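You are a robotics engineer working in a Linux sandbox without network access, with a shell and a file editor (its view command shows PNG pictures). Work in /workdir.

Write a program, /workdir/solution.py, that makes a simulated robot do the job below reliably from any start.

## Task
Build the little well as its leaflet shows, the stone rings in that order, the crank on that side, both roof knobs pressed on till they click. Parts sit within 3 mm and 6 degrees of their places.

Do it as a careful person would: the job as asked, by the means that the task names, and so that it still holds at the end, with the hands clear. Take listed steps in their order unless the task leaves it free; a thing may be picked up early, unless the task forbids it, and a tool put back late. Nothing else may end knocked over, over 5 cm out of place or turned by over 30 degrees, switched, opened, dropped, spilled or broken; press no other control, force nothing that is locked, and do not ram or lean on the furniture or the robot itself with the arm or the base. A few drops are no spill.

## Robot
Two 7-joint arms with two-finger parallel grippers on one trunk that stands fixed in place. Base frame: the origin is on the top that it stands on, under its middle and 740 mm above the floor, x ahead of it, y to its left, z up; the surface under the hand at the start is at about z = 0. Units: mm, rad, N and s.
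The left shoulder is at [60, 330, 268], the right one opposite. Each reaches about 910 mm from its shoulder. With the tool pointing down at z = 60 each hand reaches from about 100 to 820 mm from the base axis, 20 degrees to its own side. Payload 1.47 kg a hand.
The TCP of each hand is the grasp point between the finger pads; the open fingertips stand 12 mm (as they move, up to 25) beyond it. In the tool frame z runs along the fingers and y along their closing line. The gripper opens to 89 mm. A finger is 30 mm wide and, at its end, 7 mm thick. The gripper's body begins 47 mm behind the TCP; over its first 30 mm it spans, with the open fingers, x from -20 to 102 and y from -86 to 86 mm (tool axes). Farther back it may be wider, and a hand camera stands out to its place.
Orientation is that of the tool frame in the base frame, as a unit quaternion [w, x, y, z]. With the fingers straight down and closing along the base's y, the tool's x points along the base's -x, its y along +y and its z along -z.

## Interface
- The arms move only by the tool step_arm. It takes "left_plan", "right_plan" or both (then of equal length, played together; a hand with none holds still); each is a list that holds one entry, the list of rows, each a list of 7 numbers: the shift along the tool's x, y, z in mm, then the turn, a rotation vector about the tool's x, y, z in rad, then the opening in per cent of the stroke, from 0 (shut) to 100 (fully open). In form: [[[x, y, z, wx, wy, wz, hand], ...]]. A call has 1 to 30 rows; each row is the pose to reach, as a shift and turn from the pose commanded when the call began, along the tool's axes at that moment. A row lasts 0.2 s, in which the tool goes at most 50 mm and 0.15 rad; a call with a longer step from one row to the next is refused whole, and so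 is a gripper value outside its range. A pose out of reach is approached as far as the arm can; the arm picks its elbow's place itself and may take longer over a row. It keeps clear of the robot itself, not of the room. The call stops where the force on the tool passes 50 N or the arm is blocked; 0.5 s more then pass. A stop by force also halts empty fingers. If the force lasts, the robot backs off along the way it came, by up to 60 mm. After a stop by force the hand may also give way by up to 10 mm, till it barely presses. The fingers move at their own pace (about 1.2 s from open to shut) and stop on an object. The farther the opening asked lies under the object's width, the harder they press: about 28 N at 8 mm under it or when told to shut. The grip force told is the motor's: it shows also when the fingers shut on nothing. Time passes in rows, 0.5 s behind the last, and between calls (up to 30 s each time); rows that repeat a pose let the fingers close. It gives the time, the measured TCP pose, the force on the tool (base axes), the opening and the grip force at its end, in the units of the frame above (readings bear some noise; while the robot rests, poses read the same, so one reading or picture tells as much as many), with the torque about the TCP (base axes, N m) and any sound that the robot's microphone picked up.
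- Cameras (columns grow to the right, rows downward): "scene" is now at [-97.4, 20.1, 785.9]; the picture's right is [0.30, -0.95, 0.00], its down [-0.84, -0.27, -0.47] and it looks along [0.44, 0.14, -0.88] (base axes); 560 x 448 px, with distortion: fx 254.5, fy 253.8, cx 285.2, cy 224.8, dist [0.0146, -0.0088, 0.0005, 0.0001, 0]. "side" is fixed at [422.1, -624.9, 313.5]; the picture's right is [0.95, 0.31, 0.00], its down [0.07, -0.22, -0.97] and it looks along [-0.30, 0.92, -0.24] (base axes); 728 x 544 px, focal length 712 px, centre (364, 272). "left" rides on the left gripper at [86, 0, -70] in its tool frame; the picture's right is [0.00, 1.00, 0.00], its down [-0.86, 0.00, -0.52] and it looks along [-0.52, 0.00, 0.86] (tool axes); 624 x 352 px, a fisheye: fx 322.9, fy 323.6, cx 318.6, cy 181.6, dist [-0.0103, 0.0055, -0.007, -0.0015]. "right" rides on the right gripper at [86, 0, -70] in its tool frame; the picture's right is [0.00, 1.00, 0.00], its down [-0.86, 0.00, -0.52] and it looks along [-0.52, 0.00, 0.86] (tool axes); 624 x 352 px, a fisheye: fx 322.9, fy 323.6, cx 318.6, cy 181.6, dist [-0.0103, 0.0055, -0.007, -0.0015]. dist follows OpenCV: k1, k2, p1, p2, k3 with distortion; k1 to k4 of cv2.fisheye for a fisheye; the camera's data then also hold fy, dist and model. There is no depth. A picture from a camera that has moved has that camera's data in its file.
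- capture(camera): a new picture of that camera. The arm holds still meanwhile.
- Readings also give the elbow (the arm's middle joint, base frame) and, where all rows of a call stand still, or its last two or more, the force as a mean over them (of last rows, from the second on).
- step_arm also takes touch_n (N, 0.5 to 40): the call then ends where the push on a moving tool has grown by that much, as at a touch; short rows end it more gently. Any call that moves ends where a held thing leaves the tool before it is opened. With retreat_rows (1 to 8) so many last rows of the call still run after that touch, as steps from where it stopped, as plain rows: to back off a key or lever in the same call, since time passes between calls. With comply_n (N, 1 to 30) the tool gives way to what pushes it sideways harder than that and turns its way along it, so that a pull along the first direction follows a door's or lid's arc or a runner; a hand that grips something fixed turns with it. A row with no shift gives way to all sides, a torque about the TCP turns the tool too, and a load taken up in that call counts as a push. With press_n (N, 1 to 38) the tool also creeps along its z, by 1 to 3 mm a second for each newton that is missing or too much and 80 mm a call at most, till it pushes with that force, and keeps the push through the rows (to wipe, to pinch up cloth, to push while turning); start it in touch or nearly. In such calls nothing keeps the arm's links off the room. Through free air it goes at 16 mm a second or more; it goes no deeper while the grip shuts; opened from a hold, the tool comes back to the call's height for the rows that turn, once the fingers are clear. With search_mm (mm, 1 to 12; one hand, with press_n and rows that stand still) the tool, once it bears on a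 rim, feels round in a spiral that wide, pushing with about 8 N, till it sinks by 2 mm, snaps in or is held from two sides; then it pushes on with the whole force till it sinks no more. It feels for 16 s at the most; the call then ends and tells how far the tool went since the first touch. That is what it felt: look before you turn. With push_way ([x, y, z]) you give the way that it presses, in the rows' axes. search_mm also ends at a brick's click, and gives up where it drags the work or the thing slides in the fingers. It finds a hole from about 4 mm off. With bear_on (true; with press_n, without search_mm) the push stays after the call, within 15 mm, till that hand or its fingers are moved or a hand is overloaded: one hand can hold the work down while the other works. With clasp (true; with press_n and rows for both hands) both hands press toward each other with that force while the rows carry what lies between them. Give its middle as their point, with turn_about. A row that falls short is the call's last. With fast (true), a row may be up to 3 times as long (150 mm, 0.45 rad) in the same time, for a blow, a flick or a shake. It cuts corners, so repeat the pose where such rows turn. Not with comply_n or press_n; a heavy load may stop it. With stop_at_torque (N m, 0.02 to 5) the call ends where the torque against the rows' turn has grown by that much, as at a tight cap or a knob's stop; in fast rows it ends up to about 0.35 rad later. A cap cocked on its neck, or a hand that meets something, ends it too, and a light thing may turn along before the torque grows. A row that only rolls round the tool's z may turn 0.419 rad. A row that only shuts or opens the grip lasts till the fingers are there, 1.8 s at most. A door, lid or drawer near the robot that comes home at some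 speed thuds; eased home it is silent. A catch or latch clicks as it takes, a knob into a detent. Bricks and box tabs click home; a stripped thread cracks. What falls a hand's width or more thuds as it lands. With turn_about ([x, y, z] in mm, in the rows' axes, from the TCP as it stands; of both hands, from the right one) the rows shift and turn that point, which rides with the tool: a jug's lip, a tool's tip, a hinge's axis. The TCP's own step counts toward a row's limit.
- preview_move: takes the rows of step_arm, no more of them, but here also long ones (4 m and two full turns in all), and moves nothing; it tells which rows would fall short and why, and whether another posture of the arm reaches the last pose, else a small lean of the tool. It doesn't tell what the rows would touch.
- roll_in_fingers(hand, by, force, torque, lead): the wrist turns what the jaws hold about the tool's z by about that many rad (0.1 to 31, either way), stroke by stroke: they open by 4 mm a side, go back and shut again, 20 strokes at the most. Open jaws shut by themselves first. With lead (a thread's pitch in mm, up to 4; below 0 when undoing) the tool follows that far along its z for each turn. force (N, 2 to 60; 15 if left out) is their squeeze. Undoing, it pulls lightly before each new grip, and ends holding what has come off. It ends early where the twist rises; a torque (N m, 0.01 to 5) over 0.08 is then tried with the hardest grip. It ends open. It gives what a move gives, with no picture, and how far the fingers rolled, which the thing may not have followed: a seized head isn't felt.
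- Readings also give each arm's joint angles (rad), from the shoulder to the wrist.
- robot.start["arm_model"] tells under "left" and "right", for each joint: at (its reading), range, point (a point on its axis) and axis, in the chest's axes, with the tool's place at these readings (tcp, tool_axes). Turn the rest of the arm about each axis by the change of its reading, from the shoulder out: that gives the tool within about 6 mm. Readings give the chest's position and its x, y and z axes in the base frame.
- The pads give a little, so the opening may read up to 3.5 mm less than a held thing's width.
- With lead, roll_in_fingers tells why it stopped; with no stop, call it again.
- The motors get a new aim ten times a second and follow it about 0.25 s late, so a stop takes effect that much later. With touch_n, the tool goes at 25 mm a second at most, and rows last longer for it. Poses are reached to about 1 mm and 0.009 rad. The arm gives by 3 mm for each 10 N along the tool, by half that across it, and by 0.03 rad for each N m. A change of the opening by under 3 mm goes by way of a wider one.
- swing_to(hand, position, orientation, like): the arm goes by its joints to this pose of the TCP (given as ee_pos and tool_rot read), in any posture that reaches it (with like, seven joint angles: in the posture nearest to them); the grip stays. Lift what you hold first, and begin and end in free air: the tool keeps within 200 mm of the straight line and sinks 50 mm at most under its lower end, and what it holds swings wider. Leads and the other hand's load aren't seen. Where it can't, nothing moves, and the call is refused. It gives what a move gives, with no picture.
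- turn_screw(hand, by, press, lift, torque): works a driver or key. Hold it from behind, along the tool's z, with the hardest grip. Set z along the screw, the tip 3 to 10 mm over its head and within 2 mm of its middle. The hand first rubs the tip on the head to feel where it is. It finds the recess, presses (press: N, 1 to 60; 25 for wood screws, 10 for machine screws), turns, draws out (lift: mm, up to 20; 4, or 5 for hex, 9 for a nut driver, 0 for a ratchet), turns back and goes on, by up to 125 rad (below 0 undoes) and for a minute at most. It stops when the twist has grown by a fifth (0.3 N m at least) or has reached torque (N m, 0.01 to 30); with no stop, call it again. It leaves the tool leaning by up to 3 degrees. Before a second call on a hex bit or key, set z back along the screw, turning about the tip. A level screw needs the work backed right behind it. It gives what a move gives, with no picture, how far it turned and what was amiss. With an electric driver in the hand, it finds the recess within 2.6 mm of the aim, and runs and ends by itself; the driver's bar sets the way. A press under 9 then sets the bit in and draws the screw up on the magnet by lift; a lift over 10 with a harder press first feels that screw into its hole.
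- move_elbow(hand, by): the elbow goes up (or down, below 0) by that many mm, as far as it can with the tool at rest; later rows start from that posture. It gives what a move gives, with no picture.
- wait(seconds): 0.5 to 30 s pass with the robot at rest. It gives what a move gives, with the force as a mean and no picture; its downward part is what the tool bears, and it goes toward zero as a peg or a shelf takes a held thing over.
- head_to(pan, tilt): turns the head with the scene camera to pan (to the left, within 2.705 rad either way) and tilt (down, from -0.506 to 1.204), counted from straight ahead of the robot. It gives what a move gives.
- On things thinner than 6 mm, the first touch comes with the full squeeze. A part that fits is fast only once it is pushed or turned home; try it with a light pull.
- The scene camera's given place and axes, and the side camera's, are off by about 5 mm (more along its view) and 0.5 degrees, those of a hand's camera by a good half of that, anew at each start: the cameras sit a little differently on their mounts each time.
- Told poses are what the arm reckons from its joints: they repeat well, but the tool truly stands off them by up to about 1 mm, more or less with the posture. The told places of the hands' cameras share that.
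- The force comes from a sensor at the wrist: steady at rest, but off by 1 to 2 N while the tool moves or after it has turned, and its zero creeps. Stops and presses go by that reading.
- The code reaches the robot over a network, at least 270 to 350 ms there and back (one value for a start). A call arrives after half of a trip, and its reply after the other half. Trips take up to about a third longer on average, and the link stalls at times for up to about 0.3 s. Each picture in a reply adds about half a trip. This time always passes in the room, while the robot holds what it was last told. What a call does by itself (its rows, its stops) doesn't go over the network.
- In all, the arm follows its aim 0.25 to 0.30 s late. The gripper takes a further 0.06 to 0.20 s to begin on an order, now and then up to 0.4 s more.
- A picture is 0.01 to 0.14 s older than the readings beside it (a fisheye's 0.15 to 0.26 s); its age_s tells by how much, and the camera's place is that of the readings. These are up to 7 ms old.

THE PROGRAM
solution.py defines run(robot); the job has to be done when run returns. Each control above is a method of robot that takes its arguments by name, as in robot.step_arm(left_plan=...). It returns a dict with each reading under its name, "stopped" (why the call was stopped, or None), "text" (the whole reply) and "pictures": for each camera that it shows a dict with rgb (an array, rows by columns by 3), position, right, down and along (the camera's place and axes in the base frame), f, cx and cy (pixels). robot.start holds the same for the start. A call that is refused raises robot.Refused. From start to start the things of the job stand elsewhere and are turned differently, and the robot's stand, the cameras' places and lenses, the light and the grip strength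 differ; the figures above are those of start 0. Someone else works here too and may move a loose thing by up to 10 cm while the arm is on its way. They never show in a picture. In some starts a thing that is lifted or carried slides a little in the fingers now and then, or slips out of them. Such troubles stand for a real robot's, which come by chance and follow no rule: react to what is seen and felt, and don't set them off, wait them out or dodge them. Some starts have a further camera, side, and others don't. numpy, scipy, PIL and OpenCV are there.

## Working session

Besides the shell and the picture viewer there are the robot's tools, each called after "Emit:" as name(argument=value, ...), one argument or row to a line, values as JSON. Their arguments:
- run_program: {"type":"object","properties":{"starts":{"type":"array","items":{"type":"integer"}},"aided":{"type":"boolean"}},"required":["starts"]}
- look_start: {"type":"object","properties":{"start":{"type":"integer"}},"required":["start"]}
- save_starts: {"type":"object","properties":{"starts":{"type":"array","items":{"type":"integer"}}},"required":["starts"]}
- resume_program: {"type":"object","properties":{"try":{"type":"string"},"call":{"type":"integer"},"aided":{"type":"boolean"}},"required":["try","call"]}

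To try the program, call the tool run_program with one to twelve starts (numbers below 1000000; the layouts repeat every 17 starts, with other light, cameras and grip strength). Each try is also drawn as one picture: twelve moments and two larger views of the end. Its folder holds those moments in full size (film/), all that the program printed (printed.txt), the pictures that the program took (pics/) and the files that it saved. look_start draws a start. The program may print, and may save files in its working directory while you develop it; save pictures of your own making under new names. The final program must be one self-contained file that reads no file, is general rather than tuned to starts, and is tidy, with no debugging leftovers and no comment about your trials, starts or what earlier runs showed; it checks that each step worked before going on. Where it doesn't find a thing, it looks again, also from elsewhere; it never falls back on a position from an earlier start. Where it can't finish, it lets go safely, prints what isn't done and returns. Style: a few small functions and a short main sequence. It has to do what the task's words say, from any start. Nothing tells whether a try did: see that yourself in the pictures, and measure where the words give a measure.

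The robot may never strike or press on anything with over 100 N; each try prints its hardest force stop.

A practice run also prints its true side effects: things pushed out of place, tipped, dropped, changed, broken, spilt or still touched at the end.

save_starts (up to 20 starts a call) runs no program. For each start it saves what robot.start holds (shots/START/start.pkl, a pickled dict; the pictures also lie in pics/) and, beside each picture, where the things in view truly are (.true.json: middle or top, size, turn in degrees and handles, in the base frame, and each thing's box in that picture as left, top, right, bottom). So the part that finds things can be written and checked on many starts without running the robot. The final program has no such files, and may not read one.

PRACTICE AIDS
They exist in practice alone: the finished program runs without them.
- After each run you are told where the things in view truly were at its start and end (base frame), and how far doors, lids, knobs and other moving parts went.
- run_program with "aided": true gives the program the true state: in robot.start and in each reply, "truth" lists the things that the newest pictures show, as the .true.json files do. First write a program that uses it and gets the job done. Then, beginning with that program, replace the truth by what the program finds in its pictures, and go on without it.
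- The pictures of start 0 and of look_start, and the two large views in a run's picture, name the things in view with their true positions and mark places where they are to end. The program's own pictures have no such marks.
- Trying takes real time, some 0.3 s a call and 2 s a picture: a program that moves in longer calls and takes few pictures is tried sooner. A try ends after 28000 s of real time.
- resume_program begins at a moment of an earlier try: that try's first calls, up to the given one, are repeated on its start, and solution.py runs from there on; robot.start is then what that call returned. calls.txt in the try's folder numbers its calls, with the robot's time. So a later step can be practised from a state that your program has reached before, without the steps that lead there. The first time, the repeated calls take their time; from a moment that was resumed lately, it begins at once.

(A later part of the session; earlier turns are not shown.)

```bash
cd /workdir; cat src/00_head.py src/10_geometry.py src/20_parts.py
```

```text
"""Builds the little well that its leaflet shows.

The hand camera is calibrated on the well's base, the leaflet is read, and each part is found by
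fitting its shape to the edges in the pictures. A part is looked at again before it is gripped, in
the fingers and in its place. Lengths are in mm, angles in degrees (joints in rad), poses are 4 x 4.
"""
import itertools
import re
from collections import namedtuple

import cv2
import numpy as np
from numpy.linalg import inv, norm
from scipy.optimize import least_squares
from scipy.sparse.csgraph import dijkstra
from scipy.spatial.transform import Rotation
# ---------------------------------------------------------------- poses and solids

def shift(x=0.0, y=0.0, z=0.0):
    pose = np.eye(4)
    pose[:3, 3] = x, y, z
    return pose


def turn(x=0.0, y=0.0, z=0.0):
    """The pose turned by a rotation vector in degrees."""
    pose = np.eye(4)
    pose[:3, :3] = cv2.Rodrigues(np.radians([x, y, z], dtype=float))[0]
    return pose


def twist(six):
    return shift(*six[:3]) @ turn(*six[3:])


def untwist(pose):
    return np.r_[pose[:3, 3], Rotation.from_matrix(pose[:3, :3]).as_rotvec(degrees=True)]


def moved(pose, points):
    return np.asarray(points, float) @ pose[:3, :3].T + pose[:3, 3]


def spot(pose):
    return pose[:3, 3]


def heading(pose):
    return np.degrees(np.arctan2(pose[1, 0], pose[0, 0]))


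def is_upright(pose):
    return pose[2, 2] > 0.7


def unit(vectors):
    return vectors / (norm(vectors, axis=-1, keepdims=True) + 1e-9)


def grid(*axes):
    return np.stack(np.meshgrid(*axes, indexing="ij"), -1)


def dots(x, y, z):
    return grid(x, y, z).reshape(-1, 3).astype(float)


Solid = namedtuple("Solid", "kind pose half")  # a flat one is only an outline, as of a hole


def box(x, y, z, pose=np.eye(4)):
    """A block given by its ranges along x, y and z."""
    ends = np.array([x, y, z], float)
    return Solid("box", pose @ shift(*ends.mean(1)), np.ptp(ends, axis=1) / 2)


def rod(radius, z, pose=np.eye(4)):
    return Solid("rod", pose @ shift(z=np.mean(z)), np.array([radius, radius, np.ptp(z) / 2]))


def ball(radius, middle):
    return Solid("ball", shift(*middle), np.full(3, float(radius)))


def square(half, z, pose=np.eye(4)):
    return box((-half, half), (-half, half), z, pose)


def placed(pose, solids):
    return [solid._replace(pose=pose @ solid.pose) for solid in solids]


def local(solid, points):
    return (points - solid.pose[:3, 3]) @ solid.pose[:3, :3]


def distance(solids, points):
    """How far each point is from the nearest solid; below zero inside."""
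    nearest = np.full(points.shape[:-1], 1e4)
    for solid in solids:
        p = np.abs(local(solid, points))
        if solid.kind == "ball":
            over = norm(p, axis=-1, keepdims=True) - solid.half[0]
        elif solid.kind == "rod":
            over = np.stack([norm(p[..., :2], axis=-1), p[..., 2]], -1) - solid.half[1:]
        else:
            over = p - solid.half
        nearest = np.minimum(nearest, norm(np.maximum(over, 0), axis=-1) + np.minimum(over.max(-1), 0))
    return nearest


def hidden(solids, points, eye, swell=-0.25):
    """Which points the solids hide from the eye."""
    result = np.zeros(len(points), bool)
    for solid in solids:
        if solid.half[2] == 0:
            continue
        p, half = local(solid, points), solid.half + swell
        d = local(solid, eye) - p + 1e-9
        ends = np.stack([(-half - p) / d, (half - p) / d])
        first, last = np.maximum(ends.min(0).max(1), 0), np.minimum(ends.max(0).min(1), 1)
        if solid.kind != "box":
            n = 2 if solid.kind == "rod" else 3
            a, b = (d[:, :n] ** 2).sum(1), (p * d)[:, :n].sum(1)
            root = np.sqrt(np.maximum(b * b - a * ((p[:, :n] ** 2).sum(1) - half[0] ** 2), 0))
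            first, last = np.maximum(first, (-b - root) / a), np.minimum(last, (-b + root) / a)
        result |= first < last
    return result


def curves(solid, eye, step):
    """The edges and contours of a solid as seen from the eye: runs of points in its own frame."""
    def line(a, b):
        return np.linspace(a, b, int(norm(np.subtract(a, b)) / step) + 3)

    def circle(middle, u, v):
        t = np.linspace(0, 2 * np.pi, int(2 * np.pi * norm(u) / step) + 9)[:, None]
        return middle + np.cos(t) * u + np.sin(t) * v

    r, _, h = solid.half
    if solid.kind == "ball":
        u = unit(np.cross(eye, [0.6, 0.8, 0.001]))
        return [circle(0, r * u, r * unit(np.cross(eye, u)))]
    levels = {h, -h}
    if solid.kind == "box":
        corners = list(itertools.product((r, -r), (solid.half[1], -solid.half[1]), levels))
        return [line(a, b) for a, b in itertools.combinations(corners, 2) if np.not_equal(a, b).sum() == 1]
    runs = [circle([0, 0, z], np.array([r, 0, 0]), np.array([0, r, 0])) for z in levels]
    if h and norm(eye[:2]) > r:
        for t in np.arctan2(eye[1], eye[0]) + np.array([1, -1]) * np.arccos(r / norm(eye[:2])):
            runs.append(line([r * np.cos(t), r * np.sin(t), -h], [r * np.cos(t), r * np.sin(t), h]))
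    return runs


def outline(solids, eye, step):
    """Points along all edges and contours, with the way each runs."""
    runs = [moved(solid.pose, run) for solid in solids for run in curves(solid, local(solid, eye), step)]
    return (np.concatenate([(run[1:] + run[:-1]) / 2 for run in runs]),
            unit(np.concatenate([run[1:] - run[:-1] for run in runs])))


def skin(solids, step):
    """Points spread over the solids' edges and round their sides."""
    return np.vstack([outline(solids, eye, step)[0] for eye in 1e4 * np.eye(3)[1:]])


def dropped(shape, pose, solids):
    """The pose in which a shape comes to rest straight below, on the table or on low solids."""
    points, middle = skin(placed(pose, shape), 6), spot(pose @ shape[0].pose)
    levels = np.arange(72)[:, None]
    ground = (levels * (distance(solids, points * (1, 1, 0) + levels[..., None] * (0, 0, 1)) < 1.2)).max(0)
    if not ground.any() and points[:, 2].min() > -1:
        return pose
    slopes = dots(*2 * [np.linspace(-0.7, 0.7, 71)], [0])
    rises = (ground - points[:, 2] - slopes @ (points - middle).T).max(1)
    best = np.argmin(rises + norm(slopes, axis=1))
    about_y, about_x, _ = np.degrees(np.arcsin(slopes[best]))
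    return shift(*middle + (0, 0, rises[best])) @ turn(about_x, -about_y) @ shift(*-middle) @ pose
# ---------------------------------------------------------------- the kit and the robot as solids

# A paint is a tint and its spread; a tint is log brightness, red over green and green over blue against the table.
PAINTS = {"wood": ((-0.5, 0.19, 0.1), (0.5, 0.07, 0.12)), "pine": ((-0.38, 0.18, 0.19), (0.5, 0.07, 0.12)),
          "brass": ((-0.46, 0.2, 0.44), (0.5, 0.07, 0.17)), "tin": ((-0.85, -0.02, -0.12), (0.4, 0.05, 0.08)),
          "green": ((-0.58, -0.07, 0.03), (0.3, 0.04, 0.06)), "slate": ((-0.85, 0.01, -0.13), (0.3, 0.05, 0.07)),
          "grey": ((-0.35, 0, -0.03), (0.35, 0.04, 0.04)), "cream": ((-0.28, 0.04, 0.05), (0.35, 0.04, 0.04)),
          "red": ((-0.47, 0.23, -0.02), (0.5, 0.07, 0.07)), "print": ((-0.66, -0.02, -0.05), (0.3, 0.06, 0.08))}

# The probes are points that show the paint; after a turn by the period about z the part looks the same.
# If it can fall over, it then lies as the pose says.
Kind = namedtuple("Kind", "shape paint probes period pinch lying", defaults=[None, None])
# The fingers close on this width, along y turned by one of the yaws, at one of the points (the first is the one
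# to build with); their tips reach so deep past that point.
Pinch = namedtuple("Pinch", "width points depth yaws", defaults=[(0,)])
ANY_YAW = range(0, 180, 15)


def ring(paint, radius):
    probes = np.array([spot(turn(z=angle) @ shift(22.7, 0, 12)) for angle in range(0, 360, 30)])
    return Kind([rod(radius, (0.8, 12)), rod(19.3, (12, 12))], paint, probes, 0, Pinch(2 * radius, [(0, 0, 6)], 4, ANY_YAW))


ALONG_X = turn(y=90)
SHAFT, SEAT = shift(0, 8.2, 14), shift(-44.9, -32.2, 14)
SOCKETS = [shift(-52, 20, 14), shift(52, 20, 14)]
NESTS = [shift(-30, 0, 5), shift(30, 0, 5)]
SHEET = shift(z=6) @ turn(x=60)
AXLE = shift(z=8) @ turn(x=-17)
KINDS = {
    "base": Kind([box((-77.9, 77.9), (-55.7, 55.7), (0, 12.5)), rod(18.3, (0, 46), SHAFT), rod(15.2, (46, 46), SHAFT),
                  rod(14.3, (0, 5.6), SEAT), rod(11.3, (5.6, 5.6), SEAT),
                  *(square(10.3, (0, 18.1), socket) for socket in SOCKETS),
                  *(square(6.4, (18.1, 18.1), socket) for socket in SOCKETS)],
                 "green", dots((-70, -20, 25, 70), (-48, -10, 48), [12]), 360),
    "leaflet": Kind([box((-210, 210), (0, 300), (-2, 0), SHEET), box((78.5, 169.5), (11, 77.5), (0, 0), SHEET),
                     *(box((-201, 201), (7.5, top), (0, 0), SHEET) for top in (94.5, 182, 269.5)),
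                     *(box(u, (95, 269), (0, 0), SHEET) for u in ((-101, 0), (0, 101)))],
                    "print", moved(SHEET, dots((85, 110, 135, 160), (18, 40), [0])), 360),
    "block": Kind([box((-50, 50), (-18, 18), (0, 5)), *(square(17, (0, 18), nest) for nest in NESTS)],
                  "pine", dots((-42, -18, 18, 42), (-12, 12), [23]), 180),
    "grey ring": ring("grey", 26.7),
    "cream ring": ring("cream", 26.7),
    "red ring": ring("red", 28.7),
    "pail": Kind([rod(9.9, (0.5, 22.2)), rod(8.35, (22.2, 22.2)),
                  *(rod(0.65, (-3.5, 3.5), shift(z=22.5) @ turn(y=angle) @ shift(z=9.25) @ ALONG_X) for angle in (-66, -22, 22, 66))],
                 "tin", dots((-3, 3), (-4.5, 4.5), [22]), 180,
                 Pinch(20, [(0, 0, 16)], 6, (0, 20, -20, 40, -40)), shift(z=9.6) @ ALONG_X),
    "post": Kind([square(5.9, (0, 111.7)), rod(2.95, (111.7, 156.5)), box((-4, 4), (-18.4, -6), (74.5, 78.5)),
                  *(box((-4, 4), y, (78.5, 87.2)) for y in ((-18.4, -15.4), (-7.9, -6)))],
                 "wood", dots([0], [0], range(30, 110, 10)), 360,
                 Pinch(12, dots([0], [0], (102, 58, 30)), 10, (0, 90)), shift(z=6) @ ALONG_X @ turn(z=-90)),
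    "windlass": Kind(placed(AXLE, [rod(7.9, (-44, 44), ALONG_X), rod(2.9, (-59, 68.4), ALONG_X), rod(8.6, (-12.8, 12.8), ALONG_X),
                                   box((65, 67.6), (0, 20.2), (-2, 2)), rod(2.6, (67.6, 82.3), shift(y=18) @ ALONG_X)]),
                     "wood", dots((-40, -30, -20, 20, 30, 40), [0], [8]), 360, Pinch(16, dots((0, 28, -28), [0], [8]), 6)),
    "beam": Kind([box((-64, 64), (-8, 8), (0, 10)), *(rod(4.15, (10, 10), shift(x)) for x in (-52, 52))],
                 "wood", dots((-60, -40, -20, 0, 20, 40, 60), [0], [10]), 180, Pinch(16, dots((0, 28, -28, 54, -54), [0], [5]), 3)),
    "roof": Kind([box((-70, 70), (-7, 7), (9, 37)), *(rod(4.15, (37, 37), shift(x)) for x in (-52, 52)),
                  *(box((-70, 70), (0, 42), (-2, 0), turn(z=way) @ shift(0, 7, 27) @ turn(x=-35.5)) for way in (0, 180))],
                 "slate", dots((-60, -20, 20, 60), (-28, 28), [12]), 180, Pinch(14, dots((0, 25, -25), [0], [33]), 4.5)),
    "knob": Kind([rod(6.7, (0.5, 6.8)), ball(7.1, (0, 0, 10.8))], "brass", dots((-2, 2), (-2, 2), [9]), 0,
                 Pinch(15, [(0, 0, 10.4)], 7.4, ANY_YAW), shift(z=7.1) @ ALONG_X),
}
BRACKET_PROBES = np.vstack([dots((-2.5, 0, 2.5), (-10, -13.5), [77]), dots((-2.5, 2.5), [-17], (78, 82, 85.5))])
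TABLE = [box((-500, 1500), (-1500, 1500), (-50, 0))]

# The arm stretched upward, from its foot with y outward: link, the ends of a capsule and its radius.
LINKS = [(1, (0, 0, 170), (0, 10, 267), 50), (2, (0, -70, 267), (0, -70, 365), 52),
         (2, (0, 0, 365), (0, 0, 440), 48), (3, (0, 0, 440), (40, -10, 560), 52),
         (4, (52, 75, 560), (-15, 75, 660), 48), (4, (-25, 0, 660), (-25, 0, 740), 45),
         (5, (-25, 0, 800), (-25, -55, 903), 40), (6, (-25, 10, 903), (-101, 0, 903), 44),
         (6, (-101, 0, 940), (-101, 0, 1010), 43)]
HEAD_POLE = [rod(47, (0, 80)), box((-95, 70), (-27, 27), (80, 104)),
             rod(20, (0, 800), pose=shift(-2, 0, 104) @ turn(y=-14.3))]
# The robot refuses to bring these spheres, which ride on the tool, nearer to the arm's column.
GUARD = np.array([(-5, 49, -6, 41), (-5, -49, -6, 41), (0, 75, -54, 32), (0, -75, -54, 32), (-41, 0, -87, 38), (110, 0, -113, 41)])
DOWN = turn(y=180)
FULLY_OPEN = 88.8


def fingertip(opening):
    """How far the fingertips stand beyond the TCP."""
    return np.sqrt(55 ** 2 - (opening / 2 - 8.9) ** 2) - 30


def fingers(opening):
    tip, gap = fingertip(opening), opening / 2
    return [solid for side in (np.eye(4), turn(z=180)) for solid in placed(side, [
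        box((-15, 15), (gap, gap + 7), (tip - 9, tip)), box((-15, 15), (gap, gap + 13), (-70, tip - 8)),
        box((-15, 15), (gap, gap + 45), (-80, tip - 45))])]


def hand_spheres(opening):
    """The gripper with its camera as rows of x, y, z and radius in the tool frame."""
    tip, gap = fingertip(opening), opening / 2
    finger = [(x, gap + 3.5, tip - 3.5, 3.5) for x in (-11, -4, 4, 11)]
    finger += [(x, gap + y, tip, 0) for x in (-15, 15) for y in (0, 7)]
    finger += [(x, gap + 6.5, tip - back, 6.5) for x in (-9, 0, 9) for back in (14, 24, 34, 44)]
    finger += [(x, gap + 20, tip - 55, 10) for x in (-6, 6)]
    finger += [(x, 42 + 0.41 * opening, -45 - 0.29 * opening, 11) for x in (-5, 5)]
    finger += [(0, 30, -74, 26), (0, 28, -105, 32), (0, 8, -74, 26), (-47, 8, -92, 18), (88, 4, -80, 21)]
    return np.vstack([finger, np.multiply(finger, (1, -1, 1, 1)), [(60, 0, -104, 10), (0, 0, -135, 43)]])
```

```bash
cd /workdir; cat src/40_arm.py
```

```text
# ---------------------------------------------------------------- an arm

class Trouble(Exception):
    """A step didn't work out; it may be tried anew."""


def wrap(angle):
    return (angle + np.pi) % (2 * np.pi) - np.pi


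class Arm:
    """Kinematics, clear paths and the moves of one arm. The room gives the solids to keep clear of."""

    def __init__(self, robot, name, room):
        self.robot, self.name, self.room = robot, name, room
        self.reply = robot.start
        self.grip, self.aim = self.opening, self.pose
        self.mount_error = np.eye(4)
        self.carry(None, None)
        self.clicked = False
        model = robot.start["arm_model"][name]
        chest = shift(*robot.start["chest position"])
        chest[:3, :3] = np.transpose(robot.start["chest axes"])
        # Near the end of a rolling joint's range the arm would swing its elbow about by itself.
        self.limits = np.array(model["range"]) + np.outer([0.13, 0, 0.13, 0, 0.13, 0, 0.13], (1, -1))
        self.axes, self.pivots = unit(model["axis"] @ chest[:3, :3].T), moved(chest, model["point"])
        tool = shift(*model["tcp"])
        tool[:3, :3] = np.transpose(model["tool_axes"])
        upright = self.links(-np.array(model["at"]))
        self.flange = upright[7] @ chest @ tool
        self.axes = np.array([link[:3, :3] @ axis for link, axis in zip(upright, self.axes)])
        self.pivots = np.array([moved(link, pivot) for link, pivot in zip(upright, self.pivots)])
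        self.foot = self.pivots[0] * (1, 1, 0)
        outward = np.array([1, np.sign(self.foot[1]), 1])
        self.spheres = np.array([(link, *(self.foot + outward * point), radius)
                                 for link, a, b, radius in LINKS for point in np.linspace(a, b, 3)])
        self.column = [rod(64, (0, 14), shift(*self.foot)), rod(50, (0, 200), shift(*self.foot)),
                       box((-105, 0), (-35, 35), (0, 70), shift(*self.foot))]
        self.mount = inv(self.pose) @ camera_pose(robot.start["pictures"][name])

    def reading(self, key):
        return np.array(self.reply[f"{self.name}_{key}"], float)

    @property
    def pose(self):
        pose = shift(*self.reading("ee_pos"))
        pose[:3, :3] = Rotation.from_quat(np.roll(self.reading("tool_rot"), -1)).as_matrix()
        return pose

    @property
    def joints(self):
        return self.reading("joint angles")

    @property
    def opening(self):
        return float(self.reading("gripper_width"))

    @property
    def hand(self):
        """The gripper and its load as spheres in the tool's frame."""
        return np.vstack([hand_spheres(self.grip), self.load])

    def carry(self, part, held):
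        """Notes which part the fingers hold, and its pose in the tool's frame."""
        self.part, self.held, self.load = part, held, np.zeros((0, 4))
        if part:
            points = np.unique(np.rint(outline(placed(held, part.kind.shape), spot(self.mount), 16)[0] / 3), axis=0) * 3
            self.load, part.pose = np.column_stack([points, np.full(len(points), 2)]), None

    def leftmost(self):
        """The greatest y that the arm takes up."""
        return max((self.body(self.joints)[:, 1] + self.spheres[:, 4]).max(),
                   (moved(self.pose, self.hand[:, :3])[:, 1] + self.hand[:, 3]).max())

    def links(self, joints):
        """How each link has moved at these joint angles (of any number of postures)."""
        turns = Rotation.from_rotvec((joints[..., None] * self.axes).reshape(-1, 3)).as_matrix()
        steps = np.tile(np.eye(4), (*joints.shape, 1, 1))
        steps[..., :3, :3] = turns.reshape(*joints.shape, 3, 3)
        steps[..., :3, 3] = self.pivots - (steps[..., :3, :3] @ self.pivots[..., None])[..., 0]
        links = [np.broadcast_to(np.eye(4), (*joints.shape[:-1], 4, 4))]
        for k in range(7):
            links.append(links[-1] @ steps[..., k, :, :])
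        return np.stack(links, -3)

    def tools(self, joints):
        return self.links(joints)[..., 7, :, :] @ self.flange

    def converge(self, joints, poses, rounds=14):
        """The nearest postures that reach the poses, and by how much they miss."""
        for _ in range(rounds):
            links = self.links(joints)
            tools = links[:, 7] @ self.flange
            axes = (links[:, :7, :3, :3] @ self.axes[..., None])[..., 0]
            pivots = (links[:, :7, :3, :3] @ self.pivots[..., None])[..., 0] + links[:, :7, :3, 3]
            rates = np.concatenate([np.cross(axes, tools[:, None, :3, 3] - pivots) / 300, axes], -1)
            turns = Rotation.from_matrix(poses[:, :3, :3] @ tools[:, :3, :3].swapaxes(1, 2)).as_rotvec()
            miss = np.concatenate([(poses - tools)[:, :3, 3] / 300, turns], -1)
            step = (rates @ np.linalg.solve(rates.swapaxes(1, 2) @ rates + 1e-3 * np.eye(6), miss[..., None]))[..., 0]
            joints = joints + step / np.maximum(1, 2 * np.abs(step).max(1, keepdims=True))
        return joints, 300 * norm(miss, axis=1)

    def body(self, joints):
        """The middles of the links' spheres."""
        links = self.links(joints)[..., self.spheres[:, 0].astype(int), :, :]
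        return (links[..., :3, :3] @ self.spheres[:, 1:4, None])[..., 0] + links[..., :3, 3]

    def solids(self, links):
        """The column and these links, as they stand."""
        return self.column + [ball(radius, middle) for middle, (link, *_, radius) in zip(self.body(self.joints), self.spheres)
                              if link in links]

    def link_room(self, joints, solids):
        """How far the arm keeps from the solids and, with the hand, from itself."""
        link, radius, body = self.spheres[:, 0], self.spheres[:, 4], self.body(joints)
        room = (distance(solids, body[:, link > 1]) - radius[link > 1]).min(1)
        hand = hand_spheres(self.grip)
        hand, tools = hand[hand[:, 3] > 10], self.tools(joints)
        guard = self.hand_room(tools, GUARD, [rod(52, (0, 300), shift(*self.foot))])
        outer = np.concatenate([body[:, link > 4], hand[:, :3] @ tools[:, :3, :3].swapaxes(1, 2) + tools[:, None, :3, 3]], 1)
        sizes = np.r_[radius[link > 4], hand[:, 3]]
        apart = norm(outer[:, :, None] - body[:, None, link < 4], axis=-1) - sizes[:, None] - radius[link < 4]
        return np.min([room, guard, apart.min((1, 2)), (distance(self.column, outer) - sizes).min(1)], 0)

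    @staticmethod
    def hand_room(tools, spheres, solids):
        """How far spheres that ride on the tool keep from the solids at each of its poses."""
        points = spheres[:, :3] @ tools[:, :3, :3].swapaxes(1, 2) + tools[:, None, :3, 3]
        return (distance(solids, points) - spheres[:, 3]).min(1)

    def spare(self, joints):
        return np.minimum(joints - self.limits[:, 0], self.limits[:, 1] - joints)

    def postures(self, poses):
        """A good posture for each pose, and its cost: infinite where there is none."""
        poses, swivels = np.array(poses), np.array([-2, -1.4, -0.9, -0.5, -0.2, 0, 0.2, 0.5, 0.9, 1.4, 2])
        wrists = poses[:, :3, 3] - 200 * poses[:, :3, 2] - self.foot
        reach = np.clip(norm(wrists[:, :2], axis=1) / 700, 0.3, 0.9)[:, None]
        seeds = np.zeros((len(poses), len(swivels), 7))
        seeds[..., 0], seeds[..., 2] = np.arctan2(wrists[:, 1], wrists[:, 0])[:, None] - swivels, swivels
        seeds[..., 1], seeds[..., 3], seeds[..., 5] = 2.2 * reach - 1.4, 3.6 - 2.4 * reach, 1.2
        seeds[..., ::2] *= self.axes[::2, 2]
        seeds, goals = seeds.reshape(-1, 7), np.repeat(poses, len(swivels), 0)
        twisted = self.tools(seeds)[:, :3, :3].swapaxes(1, 2) @ goals[:, :3, :3]
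        seeds[:, 6] = self.axes[6, 2] * np.arctan2(twisted[:, 1, 0] - twisted[:, 0, 1], twisted[:, 0, 0] + twisted[:, 1, 1])
        joints, miss = self.converge(seeds, goals)
        joints[:, ::2] = wrap(joints[:, ::2])
        spare, room = self.spare(joints), self.link_room(joints, self.room.fixed())
        cost = (np.abs(joints - self.joints) @ [2, 2, 2, 2, 1, 1, 0.6] + 2 * joints[:, 4] ** 2 + joints[:, 2] ** 2
                + 150 * (np.maximum(0.35 - spare, 0) ** 2).sum(1) + (np.maximum(55 - room, 0) / 9) ** 2)
        cost[(miss > 1) | (spare.min(1) < 0.04) | (room < 12) | (joints[:, 3] < 0.55)] = np.inf
        best = np.arange(len(poses)) * len(swivels) + cost.reshape(len(poses), -1).argmin(1)
        return joints[best], cost[best]

    def follow(self, joints, poses, margin=10):
        """Whether the arm can go from each of the postures along its column of poses."""
        can = True
        for row in np.reshape(poses, (-1, len(joints), 4, 4)):
            joints, miss = self.converge(joints, row, 4)
            can &= (miss < 2) & (self.spare(joints).min(1) > 0.01) & (self.link_room(joints, self.room.fixed()) > margin)
        return can

    def swing_is_clear(self, a, b):
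        """Whether the joints can go straight from a to b; an end that is tight itself allows as much."""
        joints = np.linspace(a, b, int(np.abs(b - a).max() / 0.03) + 3)
        tools, solids = self.tools(joints), self.room.solids()
        rooms = {24: self.link_room(joints, self.room.fixed()), 14: self.hand_room(tools, self.hand, solids + self.column)}
        ramp = np.minimum(np.arange(len(joints)), 12)
        return all((room >= np.minimum(np.minimum(room[0] + ramp, room[-1] + ramp[::-1]) - 1.5, margin)).all()
                   for margin, room in rooms.items())

    def route(self, goal):
        """Postures that lead to the goal posture without touching anything, or None."""
        start, ends = self.joints, self.tools(np.array([self.joints, goal]))
        if self.swing_is_clear(start, goal):
            return [goal]
        between = self.tools((start + goal) / 2)
        rises = (25, 60, 110, 170, 240)
        offers = [shift(dx, dy, dz) @ pose for dz in rises for pose in (*ends, between)
                  for dx, dy in ((0, 0), (60, -50), (-40, -70))]
        offers += [shift(*(self.foot + (300, dy, dz))) @ turn(z=yaw) @ DOWN
                   for dy in (-150, 0) for dz in (260, 380) for yaw in (90, 180, 270)]
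        joints, cost = self.postures(offers)
        joints = joints[np.isfinite(cost)]
        solids = self.room.solids() + self.column
        joints = joints[self.hand_room(self.tools(joints), self.hand, solids) > 12]
        nodes = [start, *joints, goal]
        places = self.tools(np.array(nodes))[:, :3, 3]
        lengths = norm(np.array(nodes)[:, None] - nodes, axis=-1) + norm(places[:, None] - places, axis=-1) / 150 + 0.5
        clear, last = set(), len(nodes) - 1
        for _ in range(400):
            onward, chain = dijkstra(lengths, indices=last, return_predecessors=True)[1], [0]
            if onward[0] < 0:
                break
            while chain[-1] != last:
                chain.append(onward[chain[-1]])
            legs = list(zip(chain, chain[1:]))
            for a, b in legs[-1:] + legs[:-1]:
                if (a, b) not in clear and not self.swing_is_clear(nodes[a], nodes[b]):
                    lengths[a, b] = lengths[b, a] = np.inf
                    break
                clear.add((a, b))
            else:
                return [nodes[k] for k in chain[1:]]
        return None

    def call(self, control, aim, **arguments):
        """Runs a control that leads to the aim, and returns why it was stopped, if it was."""
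        try:
            self.reply = getattr(self.robot, control)(**arguments)
        except self.robot.Refused as refusal:
            raise Trouble(f"the robot refused a move: {refusal}") from None
        miss = untwist(inv(aim) @ self.pose)
        self.aim = aim if norm(miss[:3]) < 1.5 and norm(miss[3:]) < 1 and not self.reply["stopped"] else self.pose
        for sound in re.findall(r"snap|click|pop", " ".join(re.findall(r"heard:.*", self.reply["text"]))):
            self.clicked = sound != "pop"
        if self.part and self.opening < self.part.kind.pinch.width - 6:
            name = self.part.name
            self.carry(None, None)
            raise Trouble(f"the {name} slipped out of the fingers")
        return self.reply["stopped"]

    def swing(self, route):
        for joints in route:
            pose = self.tools(joints)
            quaternion = np.roll(Rotation.from_matrix(pose[:3, :3]).as_quat(), 1)
            stop = self.call("swing_to", pose, hand=self.name, position=spot(pose).tolist(),
                             orientation=quaternion.tolist(), like=joints.tolist())
            if stop or np.abs(self.joints - joints).max() > 0.8:
                raise Trouble(f"a swing went astray: {stop}")

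    def travel(self, poses, costs=0, then=None):
        """Swings to the best of the poses that can be reached and returns its index, or None if there is none.

        then gives for each pose one that the tool must be able to go on to in a straight line."""
        poses = np.array(poses)
        costs, ends = costs + np.zeros(len(poses)), poses if then is None else then
        clear = np.flatnonzero(self.hand_room(poses, self.hand, self.room.solids() + self.column) > 3)
        offers = []
        for these in ([poses] if then is None else [poses, then]) if len(clear) else ():
            joints, cost = self.postures(these[clear])
            offers += zip(cost + costs[clear] + 3 * (these is then), clear, self.converge(joints, poses[clear])[0])
        offers = sorted((offer for offer in offers if offer[0] < np.inf), key=lambda offer: offer[0])
        usable = ((k, joints) for _, k, joints in offers if self.follow(joints[None], [poses[k], *straight(poses[k], ends[k], 20)]))
        for k, joints in itertools.islice(usable, 4):
            route = self.route(joints)
            if route:
                self.swing(route)
                return k
        return None

    def step(self, poses, **options):
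        sixes = [untwist(inv(self.aim) @ pose) for pose in poses]
        rows = [[*six[:3].tolist(), *np.radians(six[3:]).tolist(), 100 * min(self.grip / FULLY_OPEN, 1)] for six in sixes]
        stop = self.call("step_arm", poses[-1], **{f"{self.name}_plan": [rows]}, **options)
        if not stop and norm(spot(self.pose) - spot(poses[-1])) > 5:
            raise Trouble("a move fell short")
        return stop

    def move(self, pose, stride=25):
        """Goes straight to a near pose."""
        stop = self.step(straight(self.aim, pose, stride))
        if stop:
            raise Trouble(f"a move was stopped: {stop}")

    def feel(self, pose, stride, force):
        """Goes straight to a near pose unless it meets this force; tells whether it did."""
        return bool(self.step(straight(self.aim, pose, stride), touch_n=force))

    def can_move(self, pose):
        """Whether the straight way to a near pose is clear."""
        poses = straight(self.aim, pose, 15)
        return (self.hand_room(np.array(poses), self.hand, self.room.solids() + self.column).min() > 5
                and self.follow(self.joints[None], poses, 22)[0])

        self.grip = opening
        return self.step([self.aim])

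    def look(self):
        return View(self.robot.capture(camera=self.name)["pictures"][self.name], self)

    def view_poses(self, target, ways, distances):
        """Tool poses whose camera looks at the target along one of the ways, in any roll."""
        poses = []
        for way, far, roll in itertools.product(ways, distances, range(0, 360, 30)):
            camera = shift(*(target - far * way))
            camera[:3, :3] = Rotation.align_vectors([way], [[0, 0, 1]])[0].as_matrix()
            poses.append(camera @ turn(z=roll) @ inv(self.mount))
        return np.array(poses)


def straight(a, b, stride):
    """Up to 30 poses from a (left out) to b, about a stride and at most 7 degrees apart."""
    six = untwist(inv(a) @ b)
    count = min(int(max(norm(six[:3]) / stride, norm(six[3:]) / 7)) + 1, 30)
    return [a @ twist(six * k / count) for k in range(1, count + 1)]
```

```bash
cd /workdir; cat src/30_sight.py
```

```text
# ---------------------------------------------------------------- pictures and fitting shapes to them

def camera_pose(picture):
    return np.vstack([np.column_stack([picture[key] for key in ("right", "down", "along", "position")]), (0, 0, 0, 1)])


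class View:
    """A picture from an arm's fisheye camera, with the tool's pose and what the arm itself hides."""

    def __init__(self, picture, arm):
        self.told = camera_pose(picture)
        self.focus = np.array([picture["f"], picture["fy"]])
        self.middle = np.array([picture["cx"], picture["cy"]])
        self.bend = np.r_[1, picture["dist"]][::-1]
        self.arm, self.tool = arm, arm.pose
        self.screens = placed(arm.pose, fingers(arm.opening)) + arm.solids(range(1, 4))
        self.rgb = cv2.GaussianBlur(picture["rgb"].astype(np.float32), (0, 0), 0.7)
        level = cv2.GaussianBlur(self.rgb, (0, 0), 4) + 0.15 * np.median(self.rgb)
        self.slopes = [cv2.Sobel(self.rgb, -1, dx, 1 - dx, scale=1 / 8) / level for dx in (1, 0)]
        self.noise = float(np.median(norm(self.slopes[0], axis=-1)))
        tint = np.log(self.rgb + 1) @ np.float32([[1 / 3, 1, 0], [1 / 3, -1, 1], [1 / 3, 0, -1]])
        self.tint = tint - np.median(tint[tint[..., 0] > np.percentile(tint[..., 0], 30)], 0)

    @property
    def camera(self):
        return self.told @ self.arm.mount_error

    def project(self, points, camera=None):
        """The pixels of points; those outside the lens's field get one far outside the picture."""
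        p = moved(inv(self.camera if camera is None else camera), points)
        off = norm(p[..., :2], axis=-1) + 1e-9
        angle = np.arctan2(off, p[..., 2])
        r = np.where(angle < 1.03, angle * np.polyval(self.bend, angle ** 2), 9)
        return p[..., :2] * (r / off)[..., None] * self.focus + self.middle

    def frames(self, pixels, rim=3):
        return ((pixels > rim) & (pixels < np.array(self.rgb.shape[1::-1]) - 1 - rim)).all(-1)

    def sees(self, points, screens=()):
        flat = points.reshape(-1, 3)
        clear = ~hidden([*self.screens, *screens], flat, spot(self.camera), 1.0)
        return (self.frames(self.project(flat)) & clear).reshape(points.shape[:-1])

    def tints(self, points):
        return sample(self.tint, self.project(points)[None])[0]


def sample(image, pixels):
    pixels = pixels.astype(np.float32)
    return cv2.remap(image, pixels[..., 0], pixels[..., 1], cv2.INTER_LINEAR, borderMode=cv2.BORDER_REPLICATE)


class Edges:
    """The visible edges of solids in one view, and the picture's edges across each of them."""
    STEP = 0.5

    def __init__(self, solids, view, screens):
        self.view, eye = view, spot(view.camera)
        points, ways = outline(solids, eye, max(1.0, norm(eye - spot(solids[0].pose)) / 120))
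        seen = view.sees(points, screens) & ~hidden(solids, points, eye) & (points[:, 2] > 1.5)
        self.share = seen.sum() / max(1, (~hidden(solids, points, eye) & (points[:, 2] > 1.5)).sum())
        self.points, self.pixels = points[seen], view.project(points[seen])
        self.along = unit(view.project(self.points + 0.2 * ways[seen]) - self.pixels)
        self.across = self.along @ [[0, 1], [-1, 0]]

    def offsets(self, motion=np.eye(4), camera=None):
        """How many pixels each edge moves across itself with this motion of the solids."""
        return ((self.view.project(moved(motion, self.points), camera) - self.pixels) * self.across).sum(1)

    def peaks(self, span):
        """Offsets across the edges, and the strength (0 to 1) of each picture edge that runs alike."""
        steps = np.arange(-np.ceil(span) - 1, np.ceil(span) + 1.1, self.STEP)
        line = self.pixels[:, None] + steps[:, None] * self.across[:, None]
        slope = np.stack([sum(sample(part, line + k * self.along[:, None]) for k in (-1.2, 0, 1.2)) / 3
                          for part in self.view.slopes], -1)
        across = norm((slope * self.across[:, None, None]).sum(-1), axis=-1)
        along = norm((slope * self.along[:, None, None]).sum(-1), axis=-1)
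        before, at, after = across[:, :-2], across[:, 1:-1], across[:, 2:]
        clean = np.maximum(at - along[:, 1:-1] - self.view.noise, 0)
        strength = (at > before) & (at >= after)
        exact = steps[1:-1] + self.STEP / 2 * (before - after) / np.minimum(before - 2 * at + after, -1e-9)
        return exact, strength * clean / (clean + self.view.noise + 0.012)

    def nearest(self, span):
        """The offset of the picture edge that belongs to each edge, and how sure that is."""
        offsets, strength = self.peaks(span)
        merit = strength * np.exp(-(offsets / span) ** 2)
        best = np.arange(len(merit)), merit.argmax(1)
        return np.clip(offsets[best], -2 * span, 2 * span), merit[best]


Fit = namedtuple("Fit", "pose score seen")
NOTHING = Fit(None, 0.0, 0.0)


def fit(shape, pose, views, reach, screens=(), axes=None, search=True):
    """Moves a shape onto the pictures' edges, by up to reach: three shifts and turns along the axes."""
    reach = np.array(reach, float)
    free = np.flatnonzero(reach)
    pivot = shift(*spot(pose)) if axes is None else axes
    total = np.zeros(6)

    def motion(six):
        return pivot @ twist(six) @ inv(pivot)

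    def look():
        every = [Edges(placed(motion(total) @ pose, shape), view, screens) for view in views]
        every = [edges for edges in every if len(edges.points) > 5]
        back = inv(motion(total))
        return every, [np.stack([edges.offsets(motion(total + 0.1 * np.eye(6)[k]) @ back) * 10 for k in free], 1)
                       for edges in every]

    dice = np.random.default_rng(0)
    for share in (1, 0.3) if search else ():
        every, rates = look()
        if not every:
            return Fit(pose, 0.0, 0.0)
        trials = dice.uniform(-1, 1, (2000, len(free))) * reach[free] * share
        merit = 0
        for edges, rate in zip(every, rates):
            offsets = trials @ rate.T
            strength = edges.peaks(min(np.abs(offsets).max(), 40))[1]
            blur = max(0.7, 0.2 * offsets.std()) / Edges.STEP
            strength = cv2.GaussianBlur(strength, (2 * int(3 * blur) + 1, 1), blur) * 2.5 * blur
            columns = np.rint(offsets / Edges.STEP + strength.shape[1] // 2).astype(int)
            merit += np.minimum(strength, 1)[np.arange(len(rate)), columns.clip(0, strength.shape[1] - 1)].sum(1)
        total[free] += trials[np.argmax(merit)]
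    for span in (2.5, 1.8, 1.2, 1.2):
        every, rates = look()
        if not every:
            return Fit(pose, 0.0, 0.0)
        offsets, merit = np.hstack([edges.nearest(span) for edges in every])
        rate, prior = np.vstack(rates), 6 / reach[free] ** 2
        total[free] += np.linalg.solve((rate.T * merit) @ rate + np.diag(prior),
                                       rate.T @ (merit * offsets) - prior * total[free])
    return Fit(motion(total) @ pose, float(merit.mean()), float(sum(edges.share for edges in every)))


def calibrate(arm, shape, pose, views):
    """Works out how the arm's camera truly sits from views of a shape on the table; gives the shape's pose."""
    spread = np.array([5, 5, 5, 0.3, 0.3, 0.3, 50, 50, 0.2, 0.4, 0.4, 10])
    for reach in (12, 2):
        seen = [fit(shape, pose, [view], (reach, reach, reach, 1, 1, 3)).pose for view in views]
        every = [Edges(placed(at, shape), view, ()) for at, view in zip(seen, views)]
        level = shift(*spot(pose)[:2]) @ turn(z=heading(pose))

        def misses(x):
            return np.hstack([edges.offsets(level @ twist(x[6:]) @ inv(at), edges.view.told @ twist(x[:6]))
                              * 12 / np.sqrt(len(edges.points)) for at, edges in zip(seen, every)] + [x / spread])

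        found = least_squares(misses, np.zeros(12)).x
        arm.mount_error, pose = twist(found[:6]), level @ twist(found[6:])
    return pose


def likeness(paint, tints):
    middle, spread = PAINTS[paint]
    return np.exp(-(((tints - middle) / spread) ** 2).sum(-1) / 2)


def paint_match(kind, pose, views, screens):
    """How well the pictures show the kind's paint where the part would be, from 0 to 1."""
    probes = moved(pose, kind.probes)
    tints = np.vstack([view.tints(probes)[view.sees(probes, screens)] for view in views])
    return likeness(kind.paint, tints).sum() / (len(tints) + 0.5)


class Plan:
    """A piece of the table seen from above, put together from views for any height."""
    CELL = 2

    def __init__(self, views, middle, half, screens):
        self.views, self.screens, self.layers = views, screens, {}
        self.cells = grid(*(np.arange(m - h, m + h, self.CELL) for m, h in zip(middle, half)), [0])[:, :, 0]

    def layer(self, height):
        """For each view what it sees and its tints; and the edges of all, as vectors of twice their angle."""
        if height not in self.layers:
            points, seen, tints, edges = self.cells + (0, 0, height), [], [], 0
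            for view in self.views:
                coarse = np.float32(view.sees(points[::3, ::3], self.screens))
                seen.append(cv2.resize(cv2.erode(coarse, None), points.shape[1::-1]))
                pixels = view.project(points)
                tints.append(sample(view.tint, pixels))
                across, down = (sample(slope, pixels) for slope in view.slopes)
                u, v = (np.gradient(pixels, axis=axis).astype(np.float32) for axis in (0, 1))
                slope = across * (u[..., :1] + 1j * v[..., :1]) + down * (u[..., 1:] + 1j * v[..., 1:])
                strength = np.maximum(np.sqrt((across ** 2 + down ** 2).sum(-1)) - view.noise, 0)
                way = (slope ** 2).sum(-1)
                edges += seen[-1] * way / (abs(way) + 1e-9) * strength / (strength + view.noise + 0.012)
            shares = np.array(seen) / (sum(seen) + 0.3)
            edges = np.stack([edges.real, edges.imag], -1) / (sum(seen) + 0.3)[..., None]
            self.layers[height] = shares, np.array(tints), cv2.GaussianBlur(edges, (0, 0), 0.7).view(np.complex64)[..., 0]
        return self.layers[height]

    def read(self, maps, points, spots):
        """The values of maps (one for each point) at the points, when these are set down at each spot."""
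        cells = spots[:, None] + np.rint(points[:, :2] / self.CELL).astype(int)
        cells = cells.clip(0, np.array(self.cells.shape[:2]) - 1)
        return np.stack([one[cells[:, k, 0], cells[:, k, 1]] for k, one in enumerate(maps)], 1)

    def guesses(self, kind, rest, yaws, count=6):
        """Poses in which a part that rests like this may lie, the likeliest first."""
        solids, probes, above = placed(rest, kind.shape), moved(rest, kind.probes), np.array([0, 0, 1e4])
        points, ways = outline(solids, above, 1)
        keep = np.flatnonzero(~hidden(solids, points, above) & (abs(ways[:, 2]) < 0.9) & (points[:, 2] < 70))
        keep = keep[::len(keep) // 80 + 1]
        points, ways = points[keep], unit(ways[keep, :2]) @ (1, 1j)
        edges = [self.layer(5 * round(z / 5))[2] for z in points[:, 2]]
        shares, tints, _ = self.layer(5 * round(probes[:, 2].mean() / 5))
        paint = (shares * likeness(kind.paint, tints)).sum(0)
        painted, found = np.argwhere(paint > 0.25), []
        for yaw in yaws:
            turned = moved(turn(z=yaw), probes)
            spots = painted - np.rint(turned[len(turned) // 2, :2] / self.CELL).astype(int)
            match = self.read([paint] * len(probes), turned, spots).mean(1)
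            spots, match = spots[match > 0.25], match[match > 0.25]
            wanted = -(ways * np.exp(1j * np.radians(yaw))) ** 2
            merit = (self.read(edges, moved(turn(z=yaw), points), spots) * wanted.conj()).real.mean(1) * np.sqrt(match)
            found += [(merit[k], *(self.cells[0, 0, :2] + spots[k] * self.CELL), yaw) for k in np.argsort(-merit)[:400]]
        poses = []
        for _, x, y, yaw in sorted(found, reverse=True):
            pose = shift(x, y) @ turn(z=yaw) @ rest
            if all(np.abs(moved(pose, kind.probes) - moved(other, kind.probes)).max() > 12 for other in poses):
                poses.append(pose)
                if len(poses) == count:
                    break
        return poses


def settle(kind, pose, views, screens, reach=4):
    """Fits a part to the views; the score also counts its paint, and is nil where little of it is seen."""
    probes = moved(pose, kind.probes)
    middle = probes.mean(0)
    askew = not any(np.allclose(pose[2], rest[2], atol=0.02) for rest in (np.eye(4), kind.lying) if rest is not None)
    askew &= np.ptp(probes[:, 2]) < 60 or pose[2, 2] < 0.99
    spin = np.clip(100 / (1 + norm((probes - middle)[:, :2], axis=1).max()), 4, 20) * bool(kind.period or not is_upright(pose))
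    found = fit(kind.shape, pose, views, (reach, reach, 2 * askew, 4 * askew, 4 * askew, spin), screens, shift(*middle))
    paint = paint_match(kind, found.pose, views, screens)
    return found._replace(score=found.score * np.sqrt(paint) * min(1, found.seen / 0.6))


def bracket_signs(pose, view, screens):
    """How much speaks for a post's bracket in this pose; below zero where it should show and doesn't."""
    shape = placed(pose, KINDS["post"].shape)
    edges, probes = Edges(shape[2:], view, [*shape[:2], *screens]), moved(pose, BRACKET_PROBES)
    paint = (likeness("brass", view.tints(probes)) - 0.2) * view.sees(probes, [*shape[:2], *screens])
    return paint.mean() + ((edges.nearest(1.5)[1].mean() - 0.25) * edges.share if len(edges.points) > 5 else 0)


def bail_signs(pose, view, screens):
    """The same for a pail's bail: a thin line, which can't be told where the rim is behind it."""
    arc = np.array([spot(shift(z=22.5) @ turn(y=angle) @ shift(z=9.25)) for angle in range(-72, 73, 4)])
    eye, pixels = spot(inv(pose) @ view.camera), view.project(moved(pose, arc))
    across = unit(np.gradient(pixels, axis=0)) @ [[0, 1], [-1, 0]] * view.focus / norm(eye)
    light = sample(view.tint[..., 0], pixels + np.add.outer((0, 1.4, -1.4), (-0.4, 0, 0.4)).reshape(9, 1, 1) * across)
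    over = light[:3] - light[3:].reshape(2, 3, -1)
    line = np.maximum(over.min(0), -over.max(0)).max(0).clip(0)
    behind = arc + (eye - arc) * (22.2 - arc[:, 2:]) / (eye[2] - arc[:, 2:])
    counts = np.clip(abs(norm(behind[:, :2], axis=1) - 9.1) - 1, 0, 1) * view.sees(moved(pose, arc), screens)
    return ((line / (line + 0.1) - 0.3) * counts).mean()


def faced(name, pose, views, screens):
    """Turns a post or a standing pail about its axis to where the views show its bracket or bail."""
    if name == "post":
        signs, yaws = bracket_signs, (0, 90, 180, 270)
    elif name == "pail" and is_upright(pose):
        signs, yaws = bail_signs, range(-90, 90, 2)
    else:
        return pose
    return max((pose @ turn(z=yaw) for yaw in yaws), key=lambda turned: sum(signs(turned, view, screens) for view in views))


def table_edge(view, beyond):
    """The strength and y of the longest step from light to dark that runs along x, beyond a given y."""
    cells = grid(spot(view.camera)[0] + np.arange(-200, 200, 8), np.arange(beyond, beyond + 500), [0])[:, :, 0]
    light = np.where(view.sees(cells), sample(view.tint[..., 0], view.project(cells)), np.nan)
    drop = np.sort(np.nan_to_num(light[:, :-6] - light[:, 6:], nan=-1), 0)[-24:].mean(0, where=np.arange(24)[:, None] < 8)
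    return drop.max(), beyond + 3 + drop.argmax()
```

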